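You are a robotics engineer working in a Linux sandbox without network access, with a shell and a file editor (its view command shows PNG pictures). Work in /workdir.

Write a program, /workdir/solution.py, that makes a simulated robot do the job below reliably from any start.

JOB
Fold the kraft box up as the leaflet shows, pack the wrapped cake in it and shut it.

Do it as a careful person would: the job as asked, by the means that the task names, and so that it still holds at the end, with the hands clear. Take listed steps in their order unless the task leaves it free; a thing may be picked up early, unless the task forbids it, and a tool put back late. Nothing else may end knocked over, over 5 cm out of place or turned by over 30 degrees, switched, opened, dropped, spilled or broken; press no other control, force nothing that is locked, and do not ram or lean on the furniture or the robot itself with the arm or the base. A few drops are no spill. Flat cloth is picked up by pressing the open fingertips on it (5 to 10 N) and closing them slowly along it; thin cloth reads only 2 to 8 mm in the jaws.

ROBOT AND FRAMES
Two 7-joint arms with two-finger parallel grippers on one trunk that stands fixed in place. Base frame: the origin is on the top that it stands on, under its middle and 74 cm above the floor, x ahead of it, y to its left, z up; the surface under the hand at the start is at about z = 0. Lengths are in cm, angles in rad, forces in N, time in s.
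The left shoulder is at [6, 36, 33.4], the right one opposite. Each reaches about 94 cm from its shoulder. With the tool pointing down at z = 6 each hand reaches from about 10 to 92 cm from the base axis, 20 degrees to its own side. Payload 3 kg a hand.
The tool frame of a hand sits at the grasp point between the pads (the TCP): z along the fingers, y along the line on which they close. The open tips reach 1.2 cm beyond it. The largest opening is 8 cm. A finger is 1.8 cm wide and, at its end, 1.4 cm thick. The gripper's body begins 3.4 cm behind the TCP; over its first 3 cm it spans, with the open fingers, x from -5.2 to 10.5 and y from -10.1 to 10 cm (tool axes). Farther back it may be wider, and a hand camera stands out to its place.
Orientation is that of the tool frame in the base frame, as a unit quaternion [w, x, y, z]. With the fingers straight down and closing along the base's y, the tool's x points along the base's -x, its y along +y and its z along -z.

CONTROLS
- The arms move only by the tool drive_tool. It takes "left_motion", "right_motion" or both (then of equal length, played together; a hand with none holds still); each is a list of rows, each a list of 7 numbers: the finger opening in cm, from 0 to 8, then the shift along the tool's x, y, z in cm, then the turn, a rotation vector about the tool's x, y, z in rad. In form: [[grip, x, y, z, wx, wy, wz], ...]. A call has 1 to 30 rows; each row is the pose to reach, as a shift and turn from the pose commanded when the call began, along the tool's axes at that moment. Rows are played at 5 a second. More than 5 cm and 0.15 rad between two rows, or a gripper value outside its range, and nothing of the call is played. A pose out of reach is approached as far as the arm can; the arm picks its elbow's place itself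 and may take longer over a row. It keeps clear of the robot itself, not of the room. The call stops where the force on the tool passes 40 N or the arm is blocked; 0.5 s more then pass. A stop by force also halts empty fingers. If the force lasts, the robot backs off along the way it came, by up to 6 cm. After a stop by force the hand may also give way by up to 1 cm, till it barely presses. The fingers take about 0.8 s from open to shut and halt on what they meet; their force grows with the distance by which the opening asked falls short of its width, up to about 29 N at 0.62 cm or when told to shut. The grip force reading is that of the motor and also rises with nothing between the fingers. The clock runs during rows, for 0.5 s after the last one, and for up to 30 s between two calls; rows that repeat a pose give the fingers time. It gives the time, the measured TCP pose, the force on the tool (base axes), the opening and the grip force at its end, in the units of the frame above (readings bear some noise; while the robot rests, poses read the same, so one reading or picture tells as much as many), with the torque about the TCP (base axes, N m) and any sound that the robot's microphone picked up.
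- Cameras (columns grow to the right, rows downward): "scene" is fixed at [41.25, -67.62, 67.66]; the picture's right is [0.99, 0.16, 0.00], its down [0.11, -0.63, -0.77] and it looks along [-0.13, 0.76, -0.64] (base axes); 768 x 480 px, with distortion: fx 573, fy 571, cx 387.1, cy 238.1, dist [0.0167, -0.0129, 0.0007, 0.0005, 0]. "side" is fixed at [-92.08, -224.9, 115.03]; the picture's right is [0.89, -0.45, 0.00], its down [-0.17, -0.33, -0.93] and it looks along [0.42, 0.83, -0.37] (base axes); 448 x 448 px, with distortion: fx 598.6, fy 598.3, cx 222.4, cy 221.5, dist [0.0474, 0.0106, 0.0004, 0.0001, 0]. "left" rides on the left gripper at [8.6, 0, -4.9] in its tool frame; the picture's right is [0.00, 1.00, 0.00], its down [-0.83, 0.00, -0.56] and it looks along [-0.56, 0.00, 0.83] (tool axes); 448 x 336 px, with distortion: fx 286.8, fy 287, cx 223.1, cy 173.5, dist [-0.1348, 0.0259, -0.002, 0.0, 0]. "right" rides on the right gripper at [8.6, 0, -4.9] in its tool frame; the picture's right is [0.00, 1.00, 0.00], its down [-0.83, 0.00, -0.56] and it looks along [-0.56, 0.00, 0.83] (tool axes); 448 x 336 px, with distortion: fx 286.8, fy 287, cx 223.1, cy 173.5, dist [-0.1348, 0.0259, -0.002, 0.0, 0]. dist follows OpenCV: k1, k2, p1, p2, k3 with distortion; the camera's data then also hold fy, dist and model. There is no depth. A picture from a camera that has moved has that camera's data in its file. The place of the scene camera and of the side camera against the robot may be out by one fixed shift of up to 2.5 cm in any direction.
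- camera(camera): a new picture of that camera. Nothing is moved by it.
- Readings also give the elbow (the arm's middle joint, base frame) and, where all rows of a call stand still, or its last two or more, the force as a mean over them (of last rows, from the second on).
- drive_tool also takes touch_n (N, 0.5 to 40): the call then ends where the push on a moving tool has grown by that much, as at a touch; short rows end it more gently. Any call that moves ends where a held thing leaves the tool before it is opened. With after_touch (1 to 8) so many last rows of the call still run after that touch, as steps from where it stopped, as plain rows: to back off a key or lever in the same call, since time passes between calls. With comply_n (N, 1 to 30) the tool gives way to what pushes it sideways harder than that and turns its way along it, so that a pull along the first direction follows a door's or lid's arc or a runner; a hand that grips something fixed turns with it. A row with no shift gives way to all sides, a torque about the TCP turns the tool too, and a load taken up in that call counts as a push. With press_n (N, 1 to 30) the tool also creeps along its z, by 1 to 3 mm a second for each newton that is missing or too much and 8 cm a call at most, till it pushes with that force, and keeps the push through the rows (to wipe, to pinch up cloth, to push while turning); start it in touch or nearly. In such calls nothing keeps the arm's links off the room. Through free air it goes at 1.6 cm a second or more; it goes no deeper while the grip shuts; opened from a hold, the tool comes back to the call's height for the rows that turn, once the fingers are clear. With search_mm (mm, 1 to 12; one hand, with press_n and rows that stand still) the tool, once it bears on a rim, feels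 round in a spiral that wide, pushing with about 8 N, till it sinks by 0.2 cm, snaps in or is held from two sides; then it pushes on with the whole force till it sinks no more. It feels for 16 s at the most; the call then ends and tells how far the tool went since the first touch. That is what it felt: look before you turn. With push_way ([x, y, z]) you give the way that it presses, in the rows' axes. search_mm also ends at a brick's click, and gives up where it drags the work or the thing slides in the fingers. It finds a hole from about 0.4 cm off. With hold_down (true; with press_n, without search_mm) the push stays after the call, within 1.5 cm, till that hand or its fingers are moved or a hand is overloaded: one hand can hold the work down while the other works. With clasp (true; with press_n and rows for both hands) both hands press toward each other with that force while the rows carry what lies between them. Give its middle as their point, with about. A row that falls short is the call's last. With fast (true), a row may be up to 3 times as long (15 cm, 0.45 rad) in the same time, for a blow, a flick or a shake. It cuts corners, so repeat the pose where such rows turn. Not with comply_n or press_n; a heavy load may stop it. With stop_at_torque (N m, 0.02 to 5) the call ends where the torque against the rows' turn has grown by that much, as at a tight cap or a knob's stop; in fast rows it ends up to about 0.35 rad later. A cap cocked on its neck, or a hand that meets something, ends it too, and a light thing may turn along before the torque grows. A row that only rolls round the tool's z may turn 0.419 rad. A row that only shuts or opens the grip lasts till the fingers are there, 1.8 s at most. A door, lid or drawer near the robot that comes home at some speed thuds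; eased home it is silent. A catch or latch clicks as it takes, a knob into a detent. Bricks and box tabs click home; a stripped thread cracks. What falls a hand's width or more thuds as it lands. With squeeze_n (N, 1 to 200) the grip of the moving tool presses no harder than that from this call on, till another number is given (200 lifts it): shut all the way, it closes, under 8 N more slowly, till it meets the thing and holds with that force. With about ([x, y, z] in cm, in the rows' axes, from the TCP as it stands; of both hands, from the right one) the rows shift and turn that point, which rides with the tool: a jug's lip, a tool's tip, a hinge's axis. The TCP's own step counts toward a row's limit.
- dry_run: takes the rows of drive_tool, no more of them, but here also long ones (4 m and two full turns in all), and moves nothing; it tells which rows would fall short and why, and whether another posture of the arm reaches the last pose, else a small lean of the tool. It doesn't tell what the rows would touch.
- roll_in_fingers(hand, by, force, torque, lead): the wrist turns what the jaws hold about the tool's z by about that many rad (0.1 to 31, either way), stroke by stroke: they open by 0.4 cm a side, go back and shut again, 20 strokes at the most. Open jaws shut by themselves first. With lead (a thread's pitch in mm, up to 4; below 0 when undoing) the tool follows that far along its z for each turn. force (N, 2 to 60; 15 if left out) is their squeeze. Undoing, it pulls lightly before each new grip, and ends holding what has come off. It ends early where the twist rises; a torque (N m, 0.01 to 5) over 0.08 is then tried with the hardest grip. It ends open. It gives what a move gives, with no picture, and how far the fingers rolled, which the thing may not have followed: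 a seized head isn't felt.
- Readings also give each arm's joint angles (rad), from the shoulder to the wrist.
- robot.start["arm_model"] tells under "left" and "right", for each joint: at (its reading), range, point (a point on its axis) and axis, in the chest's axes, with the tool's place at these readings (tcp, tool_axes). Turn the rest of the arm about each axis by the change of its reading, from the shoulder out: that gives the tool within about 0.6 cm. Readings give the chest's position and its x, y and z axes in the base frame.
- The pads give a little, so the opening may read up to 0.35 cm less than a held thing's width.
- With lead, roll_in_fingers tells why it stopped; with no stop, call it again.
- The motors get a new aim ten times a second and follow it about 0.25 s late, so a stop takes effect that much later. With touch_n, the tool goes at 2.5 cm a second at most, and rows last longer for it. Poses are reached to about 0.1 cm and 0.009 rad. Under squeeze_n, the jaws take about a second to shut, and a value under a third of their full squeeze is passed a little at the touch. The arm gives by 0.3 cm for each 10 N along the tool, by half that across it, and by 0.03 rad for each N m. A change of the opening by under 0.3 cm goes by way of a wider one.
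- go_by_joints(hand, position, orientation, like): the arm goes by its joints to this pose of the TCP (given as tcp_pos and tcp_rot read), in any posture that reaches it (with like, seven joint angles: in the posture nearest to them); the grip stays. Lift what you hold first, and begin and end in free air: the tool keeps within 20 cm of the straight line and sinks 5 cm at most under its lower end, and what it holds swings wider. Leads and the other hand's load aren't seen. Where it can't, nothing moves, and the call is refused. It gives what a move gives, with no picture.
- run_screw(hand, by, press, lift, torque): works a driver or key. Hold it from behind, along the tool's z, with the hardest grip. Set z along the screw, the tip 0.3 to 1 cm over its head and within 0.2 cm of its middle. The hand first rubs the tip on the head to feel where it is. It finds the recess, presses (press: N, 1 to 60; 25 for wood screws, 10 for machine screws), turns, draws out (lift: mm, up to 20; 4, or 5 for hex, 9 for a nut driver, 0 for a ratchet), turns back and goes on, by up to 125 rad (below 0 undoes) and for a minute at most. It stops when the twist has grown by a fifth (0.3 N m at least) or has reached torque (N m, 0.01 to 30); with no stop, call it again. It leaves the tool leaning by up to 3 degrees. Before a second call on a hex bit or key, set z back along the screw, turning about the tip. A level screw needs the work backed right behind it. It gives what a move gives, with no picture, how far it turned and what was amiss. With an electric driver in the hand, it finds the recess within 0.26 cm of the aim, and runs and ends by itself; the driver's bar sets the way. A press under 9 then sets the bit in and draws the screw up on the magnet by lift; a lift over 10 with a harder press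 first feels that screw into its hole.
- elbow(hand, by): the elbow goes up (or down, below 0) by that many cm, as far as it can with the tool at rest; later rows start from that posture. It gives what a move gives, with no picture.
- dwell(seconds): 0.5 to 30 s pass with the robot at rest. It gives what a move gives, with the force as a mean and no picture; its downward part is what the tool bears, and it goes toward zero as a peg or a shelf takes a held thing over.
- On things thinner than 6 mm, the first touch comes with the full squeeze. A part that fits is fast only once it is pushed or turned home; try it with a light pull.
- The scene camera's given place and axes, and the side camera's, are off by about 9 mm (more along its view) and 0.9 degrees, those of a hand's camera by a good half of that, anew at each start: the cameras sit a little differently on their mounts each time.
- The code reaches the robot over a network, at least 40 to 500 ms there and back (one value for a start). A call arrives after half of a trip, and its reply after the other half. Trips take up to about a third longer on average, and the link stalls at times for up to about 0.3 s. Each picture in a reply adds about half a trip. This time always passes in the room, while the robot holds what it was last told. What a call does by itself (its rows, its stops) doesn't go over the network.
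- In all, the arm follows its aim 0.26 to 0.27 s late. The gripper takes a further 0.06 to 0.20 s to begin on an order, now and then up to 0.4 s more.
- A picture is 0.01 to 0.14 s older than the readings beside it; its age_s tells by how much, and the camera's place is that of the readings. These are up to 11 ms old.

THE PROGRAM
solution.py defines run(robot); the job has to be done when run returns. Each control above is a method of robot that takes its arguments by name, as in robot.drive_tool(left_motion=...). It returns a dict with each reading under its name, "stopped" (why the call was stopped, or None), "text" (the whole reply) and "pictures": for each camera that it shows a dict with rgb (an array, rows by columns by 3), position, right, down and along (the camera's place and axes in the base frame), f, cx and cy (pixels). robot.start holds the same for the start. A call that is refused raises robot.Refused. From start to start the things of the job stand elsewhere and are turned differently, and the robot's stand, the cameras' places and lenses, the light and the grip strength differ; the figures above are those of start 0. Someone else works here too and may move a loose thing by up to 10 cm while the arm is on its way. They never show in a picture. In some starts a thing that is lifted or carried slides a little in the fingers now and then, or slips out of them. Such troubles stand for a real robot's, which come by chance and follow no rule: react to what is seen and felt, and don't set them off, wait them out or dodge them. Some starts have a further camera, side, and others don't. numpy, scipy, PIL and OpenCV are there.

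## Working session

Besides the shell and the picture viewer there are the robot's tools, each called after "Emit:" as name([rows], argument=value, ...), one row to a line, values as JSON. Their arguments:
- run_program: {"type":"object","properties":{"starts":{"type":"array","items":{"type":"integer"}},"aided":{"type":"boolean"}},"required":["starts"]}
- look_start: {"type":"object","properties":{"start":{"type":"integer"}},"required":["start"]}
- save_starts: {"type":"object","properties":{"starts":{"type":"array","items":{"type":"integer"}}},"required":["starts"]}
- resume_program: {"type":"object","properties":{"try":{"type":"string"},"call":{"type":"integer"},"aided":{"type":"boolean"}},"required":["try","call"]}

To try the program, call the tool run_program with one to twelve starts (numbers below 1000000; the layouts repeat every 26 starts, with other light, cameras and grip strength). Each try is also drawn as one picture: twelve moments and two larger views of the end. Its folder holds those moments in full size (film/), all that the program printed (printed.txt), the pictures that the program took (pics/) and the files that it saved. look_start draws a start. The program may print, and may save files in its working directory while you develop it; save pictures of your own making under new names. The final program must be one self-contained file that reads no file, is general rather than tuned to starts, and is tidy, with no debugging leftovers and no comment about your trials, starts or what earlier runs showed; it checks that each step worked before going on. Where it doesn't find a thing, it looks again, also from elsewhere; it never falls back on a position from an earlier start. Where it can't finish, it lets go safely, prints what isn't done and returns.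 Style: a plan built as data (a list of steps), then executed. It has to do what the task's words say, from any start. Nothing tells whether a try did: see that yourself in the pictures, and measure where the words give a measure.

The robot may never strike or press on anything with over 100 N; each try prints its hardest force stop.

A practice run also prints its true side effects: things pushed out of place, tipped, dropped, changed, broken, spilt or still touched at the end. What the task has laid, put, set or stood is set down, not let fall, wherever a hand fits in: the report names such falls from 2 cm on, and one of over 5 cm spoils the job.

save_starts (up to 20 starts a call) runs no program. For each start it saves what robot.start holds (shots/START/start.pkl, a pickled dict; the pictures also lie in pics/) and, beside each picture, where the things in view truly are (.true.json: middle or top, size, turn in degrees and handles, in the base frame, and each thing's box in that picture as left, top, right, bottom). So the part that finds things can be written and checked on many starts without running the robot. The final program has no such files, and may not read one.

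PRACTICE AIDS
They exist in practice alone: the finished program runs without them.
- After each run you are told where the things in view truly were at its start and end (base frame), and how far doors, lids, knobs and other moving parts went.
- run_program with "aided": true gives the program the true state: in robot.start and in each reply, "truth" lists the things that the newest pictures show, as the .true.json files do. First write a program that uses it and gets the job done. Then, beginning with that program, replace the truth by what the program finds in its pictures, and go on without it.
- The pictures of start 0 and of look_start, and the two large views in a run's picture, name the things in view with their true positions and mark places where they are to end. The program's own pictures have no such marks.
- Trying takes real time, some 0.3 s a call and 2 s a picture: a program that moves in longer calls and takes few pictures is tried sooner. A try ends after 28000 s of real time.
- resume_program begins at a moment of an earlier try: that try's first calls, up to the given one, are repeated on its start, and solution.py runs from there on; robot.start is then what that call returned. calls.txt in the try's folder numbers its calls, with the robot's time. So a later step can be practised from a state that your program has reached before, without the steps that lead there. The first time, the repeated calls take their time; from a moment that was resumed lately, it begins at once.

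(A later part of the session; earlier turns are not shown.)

Emit:
run_program(starts=[52,79,56,58,66,68,69,71,73,55,63,67], aided=true)

```text
start 52: the program ran to its end; ended at 846 s after 439 calls; force stops 0; side effects: layer cake is still touched; picture: runs/069_start52/film.png
truly, at the start (base frame, cm): kraft box middle [13.3, 13.0, 0.1], turned -93.0 degrees; wrapped cake middle [21.4, -25.2, 2.7], turned 12.0 degrees; kraft box inside top [13.7, 13.0, 0.2], turned -93.0 degrees; box leaflet middle [60.3, 10.9, 13.3], turned -88.0 degrees; kraft box left lid wing middle [33.2, 22.5, 0.1], turned to 0.0 degrees (shut 90.0, open 0.0); kraft box tuck flap middle [41.9, 11.6, 0.1], turned to -0.0 degrees (shut 90.0, open 0.0); kraft box lid middle [32.6, 12.0, 0.1], turned to -0.0 degrees (shut 90.0, open 0.0); kraft box right lid wing middle [32.2, 1.6, 0.1], turned to 0.0 degrees (shut 90.0, open 0.0); kraft box left back ear middle [23.4, 23.6, 0.1], turned to 0.0 degrees (shut 90.0, open 0.0)
truly, at the end (base frame, cm): kraft box middle [25.5, 4.2, 0.1], turned -112.0 degrees; wrapped cake middle [47.0, -19.2, 24.0], turned 29.0 degrees; kraft box tuck flap middle [44.4, -3.5, 9.8], turned to 56.4 degrees (shut 90.0, open 0.0); kraft box right lid wing middle [33.3, -10.3, 6.8], turned to -8.0 degrees (shut 90.0, open 0.0); kraft box lid middle [37.2, -0.5, 7.2], turned to -87.1 degrees (shut 90.0, open 0.0); kraft box back wall middle [31.4, 1.8, 3.7], turned to 86.1 degrees (shut 90.0, open 0.0); kraft box right wall top middle [22.4, -3.6, 7.3], turned to 86.9 degrees (shut 90.0, open 0.0); kraft box right outer wall middle [22.3, -3.8, 3.7], turned to 89.6 degrees (shut 90.0, open 0.0); kraft box right inner wall middle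 [22.5, -3.3, 3.8], turned to 92.5 degrees (shut 90.0, open 0.0); cake tray middle [21.4, -25.2, 0.6], turned 12.0 degrees; box leaflet middle [60.3, 10.9, 13.3], turned -88.0 degrees; yellow t-shirt middle [30.0, -59.3, 1.1]; kraft box left back ear middle [32.0, 10.6, 3.7], turned to 89.5 degrees (shut 90.0, open 0.0); kraft box left inner wall middle [28.6, 11.7, 3.8], turned to 91.7 degrees (shut 90.0, open 0.0); kraft box left outer wall middle [28.8, 12.2, 3.7], turned to 89.6 degrees (shut 90.0, open 0.0); kraft box front wall middle [19.6, 6.6, 3.6], turned to 84.6 degrees (shut 90.0, open 0.0)
truly, parts that move: kraft box left lid wing turns from 90 (shut) to 0 (open) degrees: 0 at the start, -29.3 to 0.3 on the way, -13.3 at the end; kraft box tuck flap turns from 90 (shut) to 0 (open) degrees: -0 at the start, -0 to 109.5 on the way, 56.4 at the end; kraft box lid turns from 90 (shut) to 0 (open) degrees: -0 at the start, -139 to 7.4 on the way, -87.1 at the end; kraft box right lid wing turns from 90 (shut) to 0 (open) degrees: 0 at the start, -17.5 to 0.4 on the way, -8 at the end; kraft box left back ear turns from 90 (shut) to 0 (open) degrees: 0 at the start, -5.3 to 137.5 on the way, 89.5 at the end; kraft box left inner wall turns from 90 (shut) to 0 (open) degrees: 0 at the start, 0 to 109.5 on the way, 91.7 at the end; kraft box left wall top turns from 90 (shut) to 0 (open) degrees: 0 at the start, 0 to 92.8 on the way, 87.7 at the end; kraft box left outer wall turns from 90 (shut) to 0 (open) degrees: -0 at the start, -0.2 to 90.3 on the way, 89.6 at the end

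start 79: the program ran to its end; ended at 1317 s after 580 calls; force stops 0; side effects: none; picture: runs/069_start79/film.png
truly, at the start (base frame, cm): kraft box middle [18.3, -20.4, 0.1], turned -99.0 degrees; wrapped cake middle [15.3, -58.3, 2.7], turned 89.0 degrees; kraft box inside top [18.7, -20.4, 0.2], turned -99.0 degrees; box leaflet middle [57.8, -8.9, 13.3], turned -77.0 degrees; red t-shirt middle [9.0, -89.3, 1.1]; cake tray middle [15.3, -58.3, 0.6], turned 89.0 degrees; kraft box left lid wing middle [39.1, -13.1, 0.1], turned to 0.0 degrees (shut 90.0, open 0.0); kraft box tuck flap middle [46.5, -25.0, 0.1], turned to -0.0 degrees (shut 90.0, open 0.0); yellow t-shirt middle [30.0, -89.3, 1.1]; kraft box lid middle [37.3, -23.5, 0.1], turned to -0.0 degrees (shut 90.0, open 0.0); kraft box left back ear middle [29.5, -11.0, 0.1], turned to 0.0 degrees (shut 90.0, open 0.0)
truly, at the end (base frame, cm): kraft box middle [31.6, 9.1, 0.1], turned -160.0 degrees; wrapped cake middle [31.6, 9.6, 2.5], turned 111.0 degrees; kraft box inside top [31.7, 8.7, 0.2], turned -160.0 degrees; cake tray middle [15.3, -58.3, 0.6], turned 89.0 degrees
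truly, parts that move: kraft box left lid wing turns from 90 (shut) to 0 (open) degrees: 0 at the start, -22.7 to 161.5 on the way, 93.9 at the end; kraft box tuck flap turns from 90 (shut) to 0 (open) degrees: -0 at the start, -0 to 115.6 on the way, 83.6 at the end; kraft box lid turns from 90 (shut) to 0 (open) degrees: -0 at the start, -138.4 to 95.7 on the way, 95.7 at the end; kraft box left back ear turns from 90 (shut) to 0 (open) degrees: 0 at the start, -4.3 to 131.4 on the way, 89.5 at the end; kraft box right lid wing turns from 90 (shut) to 0 (open) degrees: 0 at the start, -19.4 to 160.5 on the way, 92.9 at the end; kraft box right back ear turns from 90 (shut) to 0 (open) degrees: 0 at the start, -4.3 to 136.4 on the way, 89.5 at the end; kraft box right inner wall turns from 90 (shut) to 0 (open) degrees: 0 at the start, -0.5 to 107.9 on the way, 92.3 at the end; kraft box right wall top turns from 90 (shut) to 0 (open) degrees: 0 at the start, -0.5 to 88.1 on the way, 87.1 at the end

start 56: the program ran to its end; ended at 1342 s after 634 calls; force stops 0; side effects: none; picture: runs/069_start56/film.png
truly, at the start (base frame, cm): kraft box middle [13.6, -17.1, 0.1], turned 62.0 degrees; wrapped cake middle [6.4, 18.5, 2.7], turned 79.0 degrees; kraft box inside top [13.3, -16.9, 0.2], turned 62.0 degrees; kraft box right front ear middle [27.3, -11.9, 0.1], turned to -0.0 degrees (shut 90.0, open 0.0); kraft box right inner wall middle [23.0, 0.3, 0.1], turned to 0.0 degrees (shut 90.0, open 0.0); kraft box right wall top middle [21.2, -3.0, 0.1], turned to 0.0 degrees (shut 90.0, open 0.0); kraft box front wall middle [22.1, -21.7, 0.1], turned to 0.0 degrees (shut 90.0, open 0.0); kraft box right outer wall middle [19.4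, -6.3, 0.1], turned to 0.0 degrees (shut 90.0, open 0.0)
truly, at the end (base frame, cm): kraft box middle [22.9, -10.0, 0.1], turned -67.0 degrees; wrapped cake middle [22.5, -10.1, 2.5], turned 22.0 degrees; kraft box inside top [23.3, -9.8, 0.2], turned -67.0 degrees; red t-shirt middle [16.0, 54.3, 1.1]; kraft box right wall top middle [26.2, -17.7, 7.3], turned to 87.1 degrees (shut 90.0, open 0.0); kraft box right front ear middle [23.0, -19.0, 3.6], turned to 89.5 degrees (shut 90.0, open 0.0); kraft box right outer wall middle [26.3, -17.9, 3.7], turned to 89.6 degrees (shut 90.0, open 0.0); kraft box right lid wing middle [26.2, -16.8, 4.3], turned to 92.9 degrees (shut 90.0, open 0.0); kraft box right inner wall middle [26.1, -17.4, 3.8], turned to 92.3 degrees (shut 90.0, open 0.0)
truly, parts that move: kraft box right front ear turns from 90 (shut) to 0 (open) degrees: -0 at the start, -25.8 to 140 on the way, 89.5 at the end; kraft box right inner wall turns from 90 (shut) to 0 (open) degrees: 0 at the start, 0 to 107.5 on the way, 92.3 at the end; kraft box right wall top turns from 90 (shut) to 0 (open) degrees: 0 at the start, 0 to 89.3 on the way, 87.1 at the end; kraft box front wall turns from 90 (shut) to 0 (open) degrees: 0 at the start, 0 to 151.7 on the way, 89.3 at the end; kraft box right outer wall turns from 90 (shut) to 0 (open) degrees: 0 at the start, -0.4 to 90.4 on the way, 89.6 at the end; kraft box left front ear turns from 90 (shut) to 0 (open) degrees: -0 at the start, -35.3 to 139.6 on the way, 89.5 at the end; kraft box right lid wing turns from 90 (shut) to 0 (open) degrees: 0 at the start, -20.9 to 160.4 on the way, 92.9 at the end; kraft box right back ear turns from 90 (shut) to 0 (open) degrees: 0 at the start, -6.4 to 135.6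 on the way, 89.5 at the end

start 58: the program ran to its end; ended at 1194 s after 621 calls; force stops 0; side effects: none; picture: runs/069_start58/film.png
truly, at the start (base frame, cm): kraft box middle [9.5, 19.4, 0.1], turned 60.0 degrees; wrapped cake middle [12.0, 62.5, 2.7], turned -174.0 degrees; kraft box inside top [9.2, 19.6, 0.2], turned 60.0 degrees; cake tray middle [12.0, 62.5, 0.6], turned -174.0 degrees; red t-shirt middle [16.0, 94.3, 1.1]; yellow t-shirt middle [-5.0, 94.3, 1.1]
truly, at the end (base frame, cm): kraft box middle [20.3, -0.6, 0.1], turned -55.0 degrees; wrapped cake middle [19.9, -0.8, 2.5], turned 34.0 degrees; kraft box inside top [20.7, -0.4, 0.2], turned -55.0 degrees; cake tray middle [11.9, 62.5, 0.6], turned -174.0 degrees
truly, parts that move: kraft box right inner wall turns from 90 (shut) to 0 (open) degrees: 0 at the start, 0 to 107 on the way, 92 at the end; kraft box right wall top turns from 90 (shut) to 0 (open) degrees: 0 at the start, 0 to 91.6 on the way, 87.5 at the end; kraft box right outer wall turns from 90 (shut) to 0 (open) degrees: 0 at the start, -0.4 to 90.3 on the way, 89.6 at the end; kraft box right front ear turns from 90 (shut) to 0 (open) degrees: -0 at the start, -34.9 to 139.6 on the way, 89.6 at the end; kraft box front wall turns from 90 (shut) to 0 (open) degrees: 0 at the start, 0 to 152.4 on the way, 90.2 at the end; kraft box left front ear turns from 90 (shut) to 0 (open) degrees: -0 at the start, -27.6 to 138.9 on the way, 89.6 at the end; kraft box left outer wall turns from 90 (shut) to 0 (open) degrees: -0 at the start, -0.6 to 90.9 on the way, 89.6 at the end; kraft box left wall top turns from 90 (shut) to 0 (open) degrees: 0 at the start, 0 to 91 on the way, 87.2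 at the end

start 66: the program ran to its end; ended at 168 s after 93 calls; force stops 0; side effects: none; picture: runs/069_start66/film.png
truly, at the start (base frame, cm): kraft box middle [10.5, 17.8, 0.1], turned -57.0 degrees; wrapped cake middle [15.6, -18.3, 2.7], turned 125.0 degrees; kraft box inside top [10.9, 18.0, 0.2], turned -57.0 degrees; box leaflet middle [54.1, 15.6, 13.3], turned -86.0 degrees; kraft box tuck flap middle [34.5, 33.3, 0.1], turned to -0.0 degrees (shut 90.0, open 0.0); kraft box left lid wing middle [21.1, 37.1, 0.1], turned to 0.0 degrees (shut 90.0, open 0.0); kraft box lid middle [26.7, 28.2, 0.1], turned to -0.0 degrees (shut 90.0, open 0.0); kraft box right lid wing middle [32.5, 19.5, 0.1], turned to 0.0 degrees (shut 90.0, open 0.0); kraft box left back ear middle [12.6, 32.3, 0.1], turned to 0.0 degrees (shut 90.0, open 0.0); kraft box back wall middle [18.7, 23.1, 0.1], turned to -0.0 degrees (shut 90.0, open 0.0)
truly, at the end (base frame, cm): kraft box middle [10.5, 17.8, 0.1], turned -57.0 degrees; wrapped cake middle [15.6, -18.3, 2.7], turned 125.0 degrees; kraft box inside top [10.9, 18.0, 0.2], turned -57.0 degrees; yellow t-shirt middle [25.0, -54.3, 1.1]; kraft box tuck flap middle [34.5, 33.3, 0.1], turned to -0.0 degrees (shut 90.0, open 0.0); kraft box left lid wing middle [21.1, 37.1, 0.1], turned to 0.0 degrees (shut 90.0, open 0.0); kraft box lid middle [26.7, 28.2, 0.1], turned to -0.0 degrees (shut 90.0, open 0.0); kraft box left back ear middle [12.6, 32.3, 0.1], turned to 0.0 degrees (shut 90.0, open 0.0)
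truly, parts that move: kraft box tuck flap turns from 90 (shut) to 0 (open) degrees: -0 at the start, -0 to -0 on the way, -0 at the end; kraft box left lid wing turns from 90 (shut) to 0 (open) degrees: 0 at the start, 0 to 0 on the way, 0 at the end; kraft box lid turns from 90 (shut) to 0 (open) degrees: -0 at the start, -0 to -0 on the way, -0 at the end; kraft box right lid wing turns from 90 (shut) to 0 (open) degrees: 0 at the start, 0 to 0 on the way, 0 at the end; kraft box left back ear turns from 90 (shut) to 0 (open) degrees: 0 at the start, 0 to 0 on the way, 0 at the end; kraft box back wall turns from 90 (shut) to 0 (open) degrees: -0 at the start, -0 to -0 on the way, -0 at the end; kraft box right back ear turns from 90 (shut) to 0 (open) degrees: 0 at the start, 0 to 0 on the way, 0 at the end; kraft box right outer wall turns from 90 (shut) to 0 (open) degrees: 0 at the start, 0 to 0 on the way, 0 at the end

start 68: the program ran to its end; ended at 1059 s after 577 calls; force stops 1, the hardest at 40 N; side effects: kraft left front ear is still touched; kraft flap is still touched; picture: runs/069_start68/film.png
truly, at the start (base frame, cm): kraft box middle [12.8, 15.9, 0.1], turned -79.0 degrees; wrapped cake middle [20.6, -29.4, 2.7], turned 15.0 degrees; kraft box inside top [13.2, 15.9, 0.2], turned -79.0 degrees; box leaflet middle [56.9, 21.3, 13.3], turned -80.0 degrees; kraft box right lid wing middle [33.9, 9.4, 0.1], turned to 0.0 degrees (shut 90.0, open 0.0); kraft box tuck flap middle [40.8, 21.5, 0.1], turned to -0.0 degrees (shut 90.0, open 0.0); kraft box left lid wing middle [29.8, 30.0, 0.1], turned to 0.0 degrees (shut 90.0, open 0.0); kraft box right back ear middle [24.4, 6.9, 0.1], turned to 0.0 degrees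 (shut 90.0, open 0.0); kraft box lid middle [31.7, 19.6, 0.1], turned to -0.0 degrees (shut 90.0, open 0.0); kraft box left back ear middle [20.0, 28.6, 0.1], turned to 0.0 degrees (shut 90.0, open 0.0); kraft box right inner wall middle [16.7, -3.6, 0.1], turned to 0.0 degrees (shut 90.0, open 0.0); kraft box back wall middle [22.3, 17.8, 0.1], turned to -0.0 degrees (shut 90.0, open 0.0)
truly, at the end (base frame, cm): kraft box middle [23.7, -4.6, 0.9], turned -129.0 degrees; wrapped cake middle [20.6, -29.4, 2.7], turned 15.0 degrees; kraft box inside top [24.0, -4.9, 1.0], turned -129.0 degrees; kraft box tuck flap middle [38.9, -16.1, 15.0], turned to 56.3 degrees (shut 90.0, open 0.0); kraft box left front ear middle [26.5, 4.3, 4.0], turned to 84.8 degrees (shut 90.0, open 0.0); kraft box left back ear middle [32.9, 0.5, 4.3], turned to 62.4 degrees (shut 90.0, open 0.0); kraft box left outer wall middle [31.3, 4.9, 0.5], turned to 0.2 degrees (shut 90.0, open 0.0); kraft box left wall top middle [33.7, 7.9, 0.5], turned to 32.6 degrees (shut 90.0, open 0.0); kraft box lid middle [33.6, -12.2, 10.0], turned to -66.6 degrees (shut 90.0, open 0.0); kraft box left inner wall middle [35.7, 10.4, 2.4], turned to 0.4 degrees (shut 90.0, open 0.0); kraft box back wall middle [28.8, -8.5, 4.6], turned to 84.0 degrees (shut 90.0, open 0.0); kraft box front wall middle [19.0, -0.7, 4.4], turned to 89.4 degrees (shut 90.0, open 0.0); kraft box left lid wing middle [40.3, -4.1, 9.5], turned to -3.8 degrees (shut 90.0, open 0.0); kraft box right lid wing middle [27.2, -20.4, 10.3], turned to -1.2 degrees (shut 90.0, open 0.0); kraft box right inner wall middle [18.7, -10.8, 4.9], turned to 92.5 degrees (shut 90.0, open 0.0); kraft box right outer wall middle [18.4, -11.2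, 4.8], turned to 89.6 degrees (shut 90.0, open 0.0)
truly, parts that move: kraft box right lid wing turns from 90 (shut) to 0 (open) degrees: 0 at the start, -8.4 to 0.7 on the way, -1.2 at the end; kraft box tuck flap turns from 90 (shut) to 0 (open) degrees: -0 at the start, -0 to 109.1 on the way, 56.3 at the end; kraft box left lid wing turns from 90 (shut) to 0 (open) degrees: 0 at the start, -27.3 to 45.2 on the way, -3.8 at the end; kraft box right back ear turns from 90 (shut) to 0 (open) degrees: 0 at the start, -2.6 to 127.4 on the way, 89.6 at the end; kraft box lid turns from 90 (shut) to 0 (open) degrees: -0 at the start, -137.2 to 8 on the way, -66.6 at the end; kraft box left back ear turns from 90 (shut) to 0 (open) degrees: 0 at the start, -2.6 to 132 on the way, 62.4 at the end; kraft box right inner wall turns from 90 (shut) to 0 (open) degrees: 0 at the start, -0.1 to 110.4 on the way, 92.5 at the end; kraft box back wall turns from 90 (shut) to 0 (open) degrees: -0 at the start, -0.1 to 139.6 on the way, 84 at the end

start 69: the program ran to its end; ended at 1152 s after 542 calls; force stops 0; side effects: kraft flap is still touched; picture: runs/069_start69/film.png
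truly, at the start (base frame, cm): kraft box middle [7.9, -18.2, 0.1], turned 51.0 degrees; wrapped cake middle [20.0, 21.1, 2.7], turned 172.0 degrees; kraft box inside top [7.6, -18.0, 0.2], turned 51.0 degrees; kraft box right inner wall middle [20.3, -2.8, 0.1], turned to 0.0 degrees (shut 90.0, open 0.0); kraft box right front ear middle [22.3, -15.6, 0.1], turned to -0.0 degrees (shut 90.0, open 0.0)
truly, at the end (base frame, cm): kraft box middle [23.7, -7.5, 0.1], turned -112.0 degrees; wrapped cake middle [19.7, 22.0, 2.7], turned 172.0 degrees; kraft box inside top [24.1, -7.7, 0.2], turned -112.0 degrees; kraft box right front ear middle [17.3, -14.4, 3.5], turned to 82.0 degrees (shut 90.0, open 0.0); kraft box tuck flap middle [42.2, -15.0, 11.4], turned to 62.6 degrees (shut 90.0, open 0.0); kraft box right outer wall middle [19.1, -18.8, 0.1], turned to 0.1 degrees (shut 90.0, open 0.0); kraft box right wall top middle [17.7, -22.4, 0.1], turned to 0.3 degrees (shut 90.0, open 0.0); kraft box right back ear middle [23.9, -17.1, 3.8], turned to 80.4 degrees (shut 90.0, open 0.0); kraft box lid middle [35.6, -12.3, 7.8], turned to -78.7 degrees (shut 90.0, open 0.0); kraft box right inner wall middle [16.3, -25.9, 0.2], turned to 0.1 degrees (shut 90.0, open 0.0); kraft box right lid wing middle [31.9, -22.0, 7.0], turned to -18.6 degrees (shut 90.0, open 0.0); kraft box front wall middle [18.1, -5.3, 3.7], turned to 90.7 degrees (shut 90.0, open 0.0); kraft box back wall middle [29.7, -9.9, 3.7], turned to 84.0 degrees (shut 90.0, open 0.0); kraft box left lid wing middle [39.6, -2.7, 7.3], turned to -11.6 degrees (shut 90.0, open 0.0); kraft box left front ear middle [23.9, 1.9, 3.5], turned to 79.6 degrees (shut 90.0, open 0.0); kraft box left back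 ear middle [30.5, -0.7, 3.8], turned to 78.0 degrees (shut 90.0, open 0.0)
truly, parts that move: kraft box right inner wall turns from 90 (shut) to 0 (open) degrees: 0 at the start, -0.1 to 0.1 on the way, 0.1 at the end; kraft box right front ear turns from 90 (shut) to 0 (open) degrees: -0 at the start, -26.8 to 139.8 on the way, 82 at the end; kraft box right wall top turns from 90 (shut) to 0 (open) degrees: 0 at the start, 0 to 0.3 on the way, 0.3 at the end; kraft box right lid wing turns from 90 (shut) to 0 (open) degrees: 0 at the start, -40.8 to 0.2 on the way, -18.6 at the end; kraft box right back ear turns from 90 (shut) to 0 (open) degrees: 0 at the start, -5.5 to 140.4 on the way, 80.4 at the end; kraft box lid turns from 90 (shut) to 0 (open) degrees: -0 at the start, -138.6 to 7.3 on the way, -78.7 at the end; kraft box right outer wall turns from 90 (shut) to 0 (open) degrees: 0 at the start, -9.6 to 0.4 on the way, 0.1 at the end; kraft box tuck flap turns from 90 (shut) to 0 (open) degrees: -0 at the start, -0 to 108.9 on the way, 62.6 at the end

start 71: the program ran to its end; ended at 1270 s after 577 calls; force stops 0; side effects: none; picture: runs/069_start71/film.png
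truly, at the start (base frame, cm): kraft box middle [12.6, -16.9, 0.1], turned 56.0 degrees; wrapped cake middle [20.5, 22.7, 2.7], turned 5.0 degrees; kraft box inside top [12.2, -16.7, 0.2], turned 56.0 degrees; kraft box right front ear middle [26.7, -13.0, 0.1], turned to -0.0 degrees (shut 90.0, open 0.0); kraft box right inner wall middle [23.6, -0.5, 0.1], turned to 0.0 degrees (shut 90.0, open 0.0); kraft box right wall top middle [21.5, -3.6, 0.1], turned to 0.0 degrees (shut 90.0, open 0.0); kraft box right outer wall middle [19.4, -6.8, 0.1], turned to 0.0 degrees (shut 90.0, open 0.0); kraft box left front ear middle [14.4, -31.5, 0.1], turned to -0.0 degrees (shut 90.0, open 0.0); kraft box front wall middle [20.6, -22.3, 0.1], turned to 0.0 degrees (shut 90.0, open 0.0)
truly, at the end (base frame, cm): kraft box middle [26.5, -8.5, 0.1], turned -132.0 degrees; wrapped cake middle [26.0, -8.3, 2.5], turned -42.0 degrees; kraft box inside top [26.8, -8.8, 0.2], turned -132.0 degrees; red t-shirt middle [21.0, 59.3, 1.1]
truly, parts that move: kraft box right front ear turns from 90 (shut) to 0 (open) degrees: -0 at the start, -34.6 to 140 on the way, 89.5 at the end; kraft box right inner wall turns from 90 (shut) to 0 (open) degrees: 0 at the start, 0 to 107.4 on the way, 92.1 at the end; kraft box right wall top turns from 90 (shut) to 0 (open) degrees: 0 at the start, 0 to 92.5 on the way, 87.3 at the end; kraft box right outer wall turns from 90 (shut) to 0 (open) degrees: 0 at the start, -0.2 to 90.3 on the way, 89.6 at the end; kraft box left front ear turns from 90 (shut) to 0 (open) degrees: -0 at the start, -35.6 to 139.6 on the way, 89.5 at the end; kraft box front wall turns from 90 (shut) to 0 (open) degrees: 0 at the start, 0 to 151.5 on the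 way, 88.3 at the end; kraft box right lid wing turns from 90 (shut) to 0 (open) degrees: 0 at the start, -20.1 to 160.9 on the way, 93 at the end; kraft box right back ear turns from 90 (shut) to 0 (open) degrees: 0 at the start, -5.2 to 134.5 on the way, 89.5 at the end

start 73: the program ran to its end; ended at 1247 s after 608 calls; force stops 0; side effects: none; picture: runs/069_start73/film.png
truly, at the start (base frame, cm): kraft box middle [16.6, 16.6, 0.1], turned -82.0 degrees; wrapped cake middle [15.8, -23.0, 2.7], turned 86.0 degrees; kraft box inside top [17.0, 16.7, 0.2], turned -82.0 degrees; box leaflet middle [58.8, 9.3, 13.3], turned -90.0 degrees; kraft box left lid wing middle [34.2, 29.9, 0.1], turned to 0.0 degrees (shut 90.0, open 0.0); kraft box tuck flap middle [44.8, 20.8, 0.1], turned to -0.0 degrees (shut 90.0, open 0.0); kraft box right lid wing middle [37.3, 9.1, 0.1], turned to 0.0 degrees (shut 90.0, open 0.0); kraft box left back ear middle [24.4, 29.0, 0.1], turned to 0.0 degrees (shut 90.0, open 0.0); kraft box lid middle [35.7, 19.5, 0.1], turned to -0.0 degrees (shut 90.0, open 0.0)
truly, at the end (base frame, cm): kraft box middle [29.3, 12.5, 0.1], turned -150.0 degrees; wrapped cake middle [29.0, 13.2, 2.5], turned 118.0 degrees; kraft box inside top [29.5, 12.1, 0.2], turned -150.0 degrees; yellow t-shirt middle [30.0, -59.3, 1.1]; kraft box left wall top middle [36.6, 16.6, 7.3], turned to 87.4 degrees (shut 90.0, open 0.0); kraft box left front ear middle [34.9, 19.6, 3.5], turned to 89.6 degrees (shut 90.0, open 0.0); red t-shirt middle [9.0, -59.3, 1.1]; kraft box front wall middle [26.3, 17.8, 3.7], turned to 89.9 degrees (shut 90.0, open 0.0); kraft box tuck flap middle [26.5, 17.4, 3.6], turned to 84.0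 degrees (shut 90.0, open 0.0)
truly, parts that move: kraft box left lid wing turns from 90 (shut) to 0 (open) degrees: 0 at the start, -19.7 to 162.2 on the way, 94 at the end; kraft box tuck flap turns from 90 (shut) to 0 (open) degrees: -0 at the start, -0 to 110.5 on the way, 84 at the end; kraft box right lid wing turns from 90 (shut) to 0 (open) degrees: 0 at the start, -22.9 to 160.2 on the way, 92.6 at the end; kraft box left back ear turns from 90 (shut) to 0 (open) degrees: 0 at the start, -6 to 134.3 on the way, 89.5 at the end; kraft box lid turns from 90 (shut) to 0 (open) degrees: -0 at the start, -140 to 95.3 on the way, 95.3 at the end; kraft box left inner wall turns from 90 (shut) to 0 (open) degrees: 0 at the start, 0 to 107.8 on the way, 92 at the end; kraft box left wall top turns from 90 (shut) to 0 (open) degrees: 0 at the start, 0 to 92 on the way, 87.4 at the end; kraft box left outer wall turns from 90 (shut) to 0 (open) degrees: -0 at the start, -0.1 to 90.4 on the way, 89.6 at the end

start 55: the program ran to its end; ended at 1163 s after 608 calls; force stops 0; side effects: none; picture: runs/069_start55/film.png
truly, at the start (base frame, cm): kraft box middle [13.9, 5.8, 0.1], turned -97.0 degrees; wrapped cake middle [24.5, -24.1, 2.7], turned -86.0 degrees; kraft box inside top [14.3, 5.8, 0.2], turned -97.0 degrees; box leaflet middle [60.0, 5.9, 13.3], turned -81.0 degrees; kraft box tuck flap middle [42.3, 2.5, 0.1], turned to -0.0 degrees (shut 90.0, open 0.0); kraft box left lid wing middle [34.4, 14.0, 0.1], turned to 0.0 degrees (shut 90.0, open 0.0); kraft box lid middle [33.1, 3.6, 0.1], turned to -0.0 degrees (shut 90.0, open 0.0); kraft box left back ear middle [24.7, 15.7, 0.1], turned to 0.0 degrees (shut 90.0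, open 0.0)
truly, at the end (base frame, cm): kraft box middle [35.9, 9.3, 0.1], turned -159.0 degrees; wrapped cake middle [35.8, 9.1, 2.5], turned 110.0 degrees; kraft box inside top [36.0, 8.9, 0.2], turned -159.0 degrees; yellow t-shirt middle [30.0, -59.3, 1.1]; red t-shirt middle [9.0, -59.3, 1.1]; cake tray middle [24.5, -24.1, 0.6], turned -86.0 degrees
truly, parts that move: kraft box tuck flap turns from 90 (shut) to 0 (open) degrees: -0 at the start, -0 to 108.7 on the way, 82 at the end; kraft box left lid wing turns from 90 (shut) to 0 (open) degrees: 0 at the start, -32.9 to 159.3 on the way, 91.6 at the end; kraft box lid turns from 90 (shut) to 0 (open) degrees: -0 at the start, -139.4 to 97.2 on the way, 97.2 at the end; kraft box left back ear turns from 90 (shut) to 0 (open) degrees: 0 at the start, -5.4 to 137.8 on the way, 89.5 at the end; kraft box left inner wall turns from 90 (shut) to 0 (open) degrees: 0 at the start, 0 to 107.5 on the way, 91.4 at the end; kraft box left wall top turns from 90 (shut) to 0 (open) degrees: 0 at the start, 0 to 90.5 on the way, 88 at the end; kraft box left outer wall turns from 90 (shut) to 0 (open) degrees: -0 at the start, -0.3 to 90.4 on the way, 89.6 at the end; kraft box back wall turns from 90 (shut) to 0 (open) degrees: -0 at the start, -0.1 to 142.1 on the way, 84.8 at the end

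start 63: the program ran to its end; ended at 1641 s after 716 calls; force stops 1, the hardest at 40 N; side effects: none; picture: runs/069_start63/film.png
truly, at the start (base frame, cm): kraft box middle [8.7, -18.4, 0.1], turned 98.0 degrees; wrapped cake middle [13.9, 19.2, 2.7], turned -124.0 degrees; kraft box inside top [8.3, -18.4, 0.2], turned 98.0 degrees; kraft box left inner wall middle [11.4, -38.0, 0.1], turned to 0.0 degrees (shut 90.0, open 0.0); kraft box left front ear middle [19.7, -28.0, 0.1], turned to -0.0 degrees (shut 90.0, open 0.0)
truly, at the end (base frame, cm): kraft box middle [22.4, -6.8, 0.1], turned -61.0 degrees; wrapped cake middle [22.2, -6.7, 2.5], turned -151.0 degrees; kraft box inside top [22.7, -6.6, 0.2], turned -61.0 degrees; kraft box right wall top middle [26.4, -14.1, 7.3], turned to 86.9 degrees (shut 90.0, open 0.0)
truly, parts that move: kraft box left inner wall turns from 90 (shut) to 0 (open) degrees: 0 at the start, -4 to 106.9 on the way, 92.2 at the end; kraft box left front ear turns from 90 (shut) to 0 (open) degrees: -0 at the start, -35.5 to 139.9 on the way, 89.6 at the end; kraft box left wall top turns from 90 (shut) to 0 (open) degrees: 0 at the start, -4.3 to 90.3 on the way, 87.3 at the end; kraft box right inner wall turns from 90 (shut) to 0 (open) degrees: 0 at the start, -0.1 to 110.6 on the way, 92.5 at the end; kraft box right wall top turns from 90 (shut) to 0 (open) degrees: 0 at the start, -0.1 to 88.3 on the way, 86.9 at the end; kraft box right outer wall turns from 90 (shut) to 0 (open) degrees: 0 at the start, -1.4 to 90.6 on the way, 89.6 at the end; kraft box right front ear turns from 90 (shut) to 0 (open) degrees: -0 at the start, -24.2 to 139.9 on the way, 89.6 at the end; kraft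 box right back ear turns from 90 (shut) to 0 (open) degrees: 0 at the start, -4.9 to 131.4 on the way, 89.5 at the end

start 67: the program ran to its end; ended at 1259 s after 543 calls; force stops 0; side effects: none; picture: runs/069_start67/film.png
truly, at the start (base frame, cm): kraft box middle [20.3, 26.8, 0.1], turned 88.0 degrees; wrapped cake middle [19.1, 66.3, 2.7], turned -131.0 degrees; kraft box inside top [19.9, 26.8, 0.2], turned 88.0 degrees; kraft box right front ear middle [30.2, 37.6, 0.1], turned to -0.0 degrees (shut 90.0, open 0.0); kraft box right inner wall middle [20.8, 46.6, 0.1], turned to 0.0 degrees (shut 90.0, open 0.0); kraft box right wall top middle [20.7, 42.8, 0.1], turned to 0.0 degrees (shut 90.0, open 0.0); kraft box right outer wall middle [20.6, 39.0, 0.1], turned to 0.0 degrees (shut 90.0, open 0.0); kraft box front wall middle [30.0, 26.6, 0.1], turned to 0.0 degrees (shut 90.0, open 0.0); cake tray middle [19.1, 66.3, 0.6], turned -131.0 degrees; kraft box right back ear middle [11.1, 38.1, 0.1], turned to 0.0 degrees (shut 90.0, open 0.0); kraft box left front ear middle [29.6, 15.5, 0.1], turned to -0.0 degrees (shut 90.0, open 0.0)
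truly, at the end (base frame, cm): kraft box middle [24.1, 1.9, 0.1], turned -55.0 degrees; wrapped cake middle [23.7, 1.8, 2.5], turned -143.0 degrees; kraft box inside top [24.4, 2.2, 0.2], turned -55.0 degrees; cake tray middle [19.1, 66.3, 0.6], turned -131.0 degrees
truly, parts that move: kraft box right front ear turns from 90 (shut) to 0 (open) degrees: -0 at the start, -33.2 to 140.3 on the way, 89.6 at the end; kraft box right inner wall turns from 90 (shut) to 0 (open) degrees: 0 at the start, -0.1 to 107.4 on the way, 92.8 at the end; kraft box right wall top turns from 90 (shut) to 0 (open) degrees: 0 at the start, -0.1 to 91.7 on the way, 86.7 at the end; kraft box right outer wall turns from 90 (shut) to 0 (open) degrees: 0 at the start, -1.2 to 90.4 on the way, 89.6 at the end; kraft box front wall turns from 90 (shut) to 0 (open) degrees: 0 at the start, 0 to 153.4 on the way, 90 at the end; kraft box right back ear turns from 90 (shut) to 0 (open) degrees: 0 at the start, -4.2 to 135.6 on the way, 89.5 at the end; kraft box left front ear turns from 90 (shut) to 0 (open) degrees: -0 at the start, -34.2 to 140.2 on the way, 89.6 at the end; kraft box back wall turns from 90 (shut) to 0 (open) degrees: -0 at the start, -0.2 to 141.1 on the way, 86.3 at the end
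```

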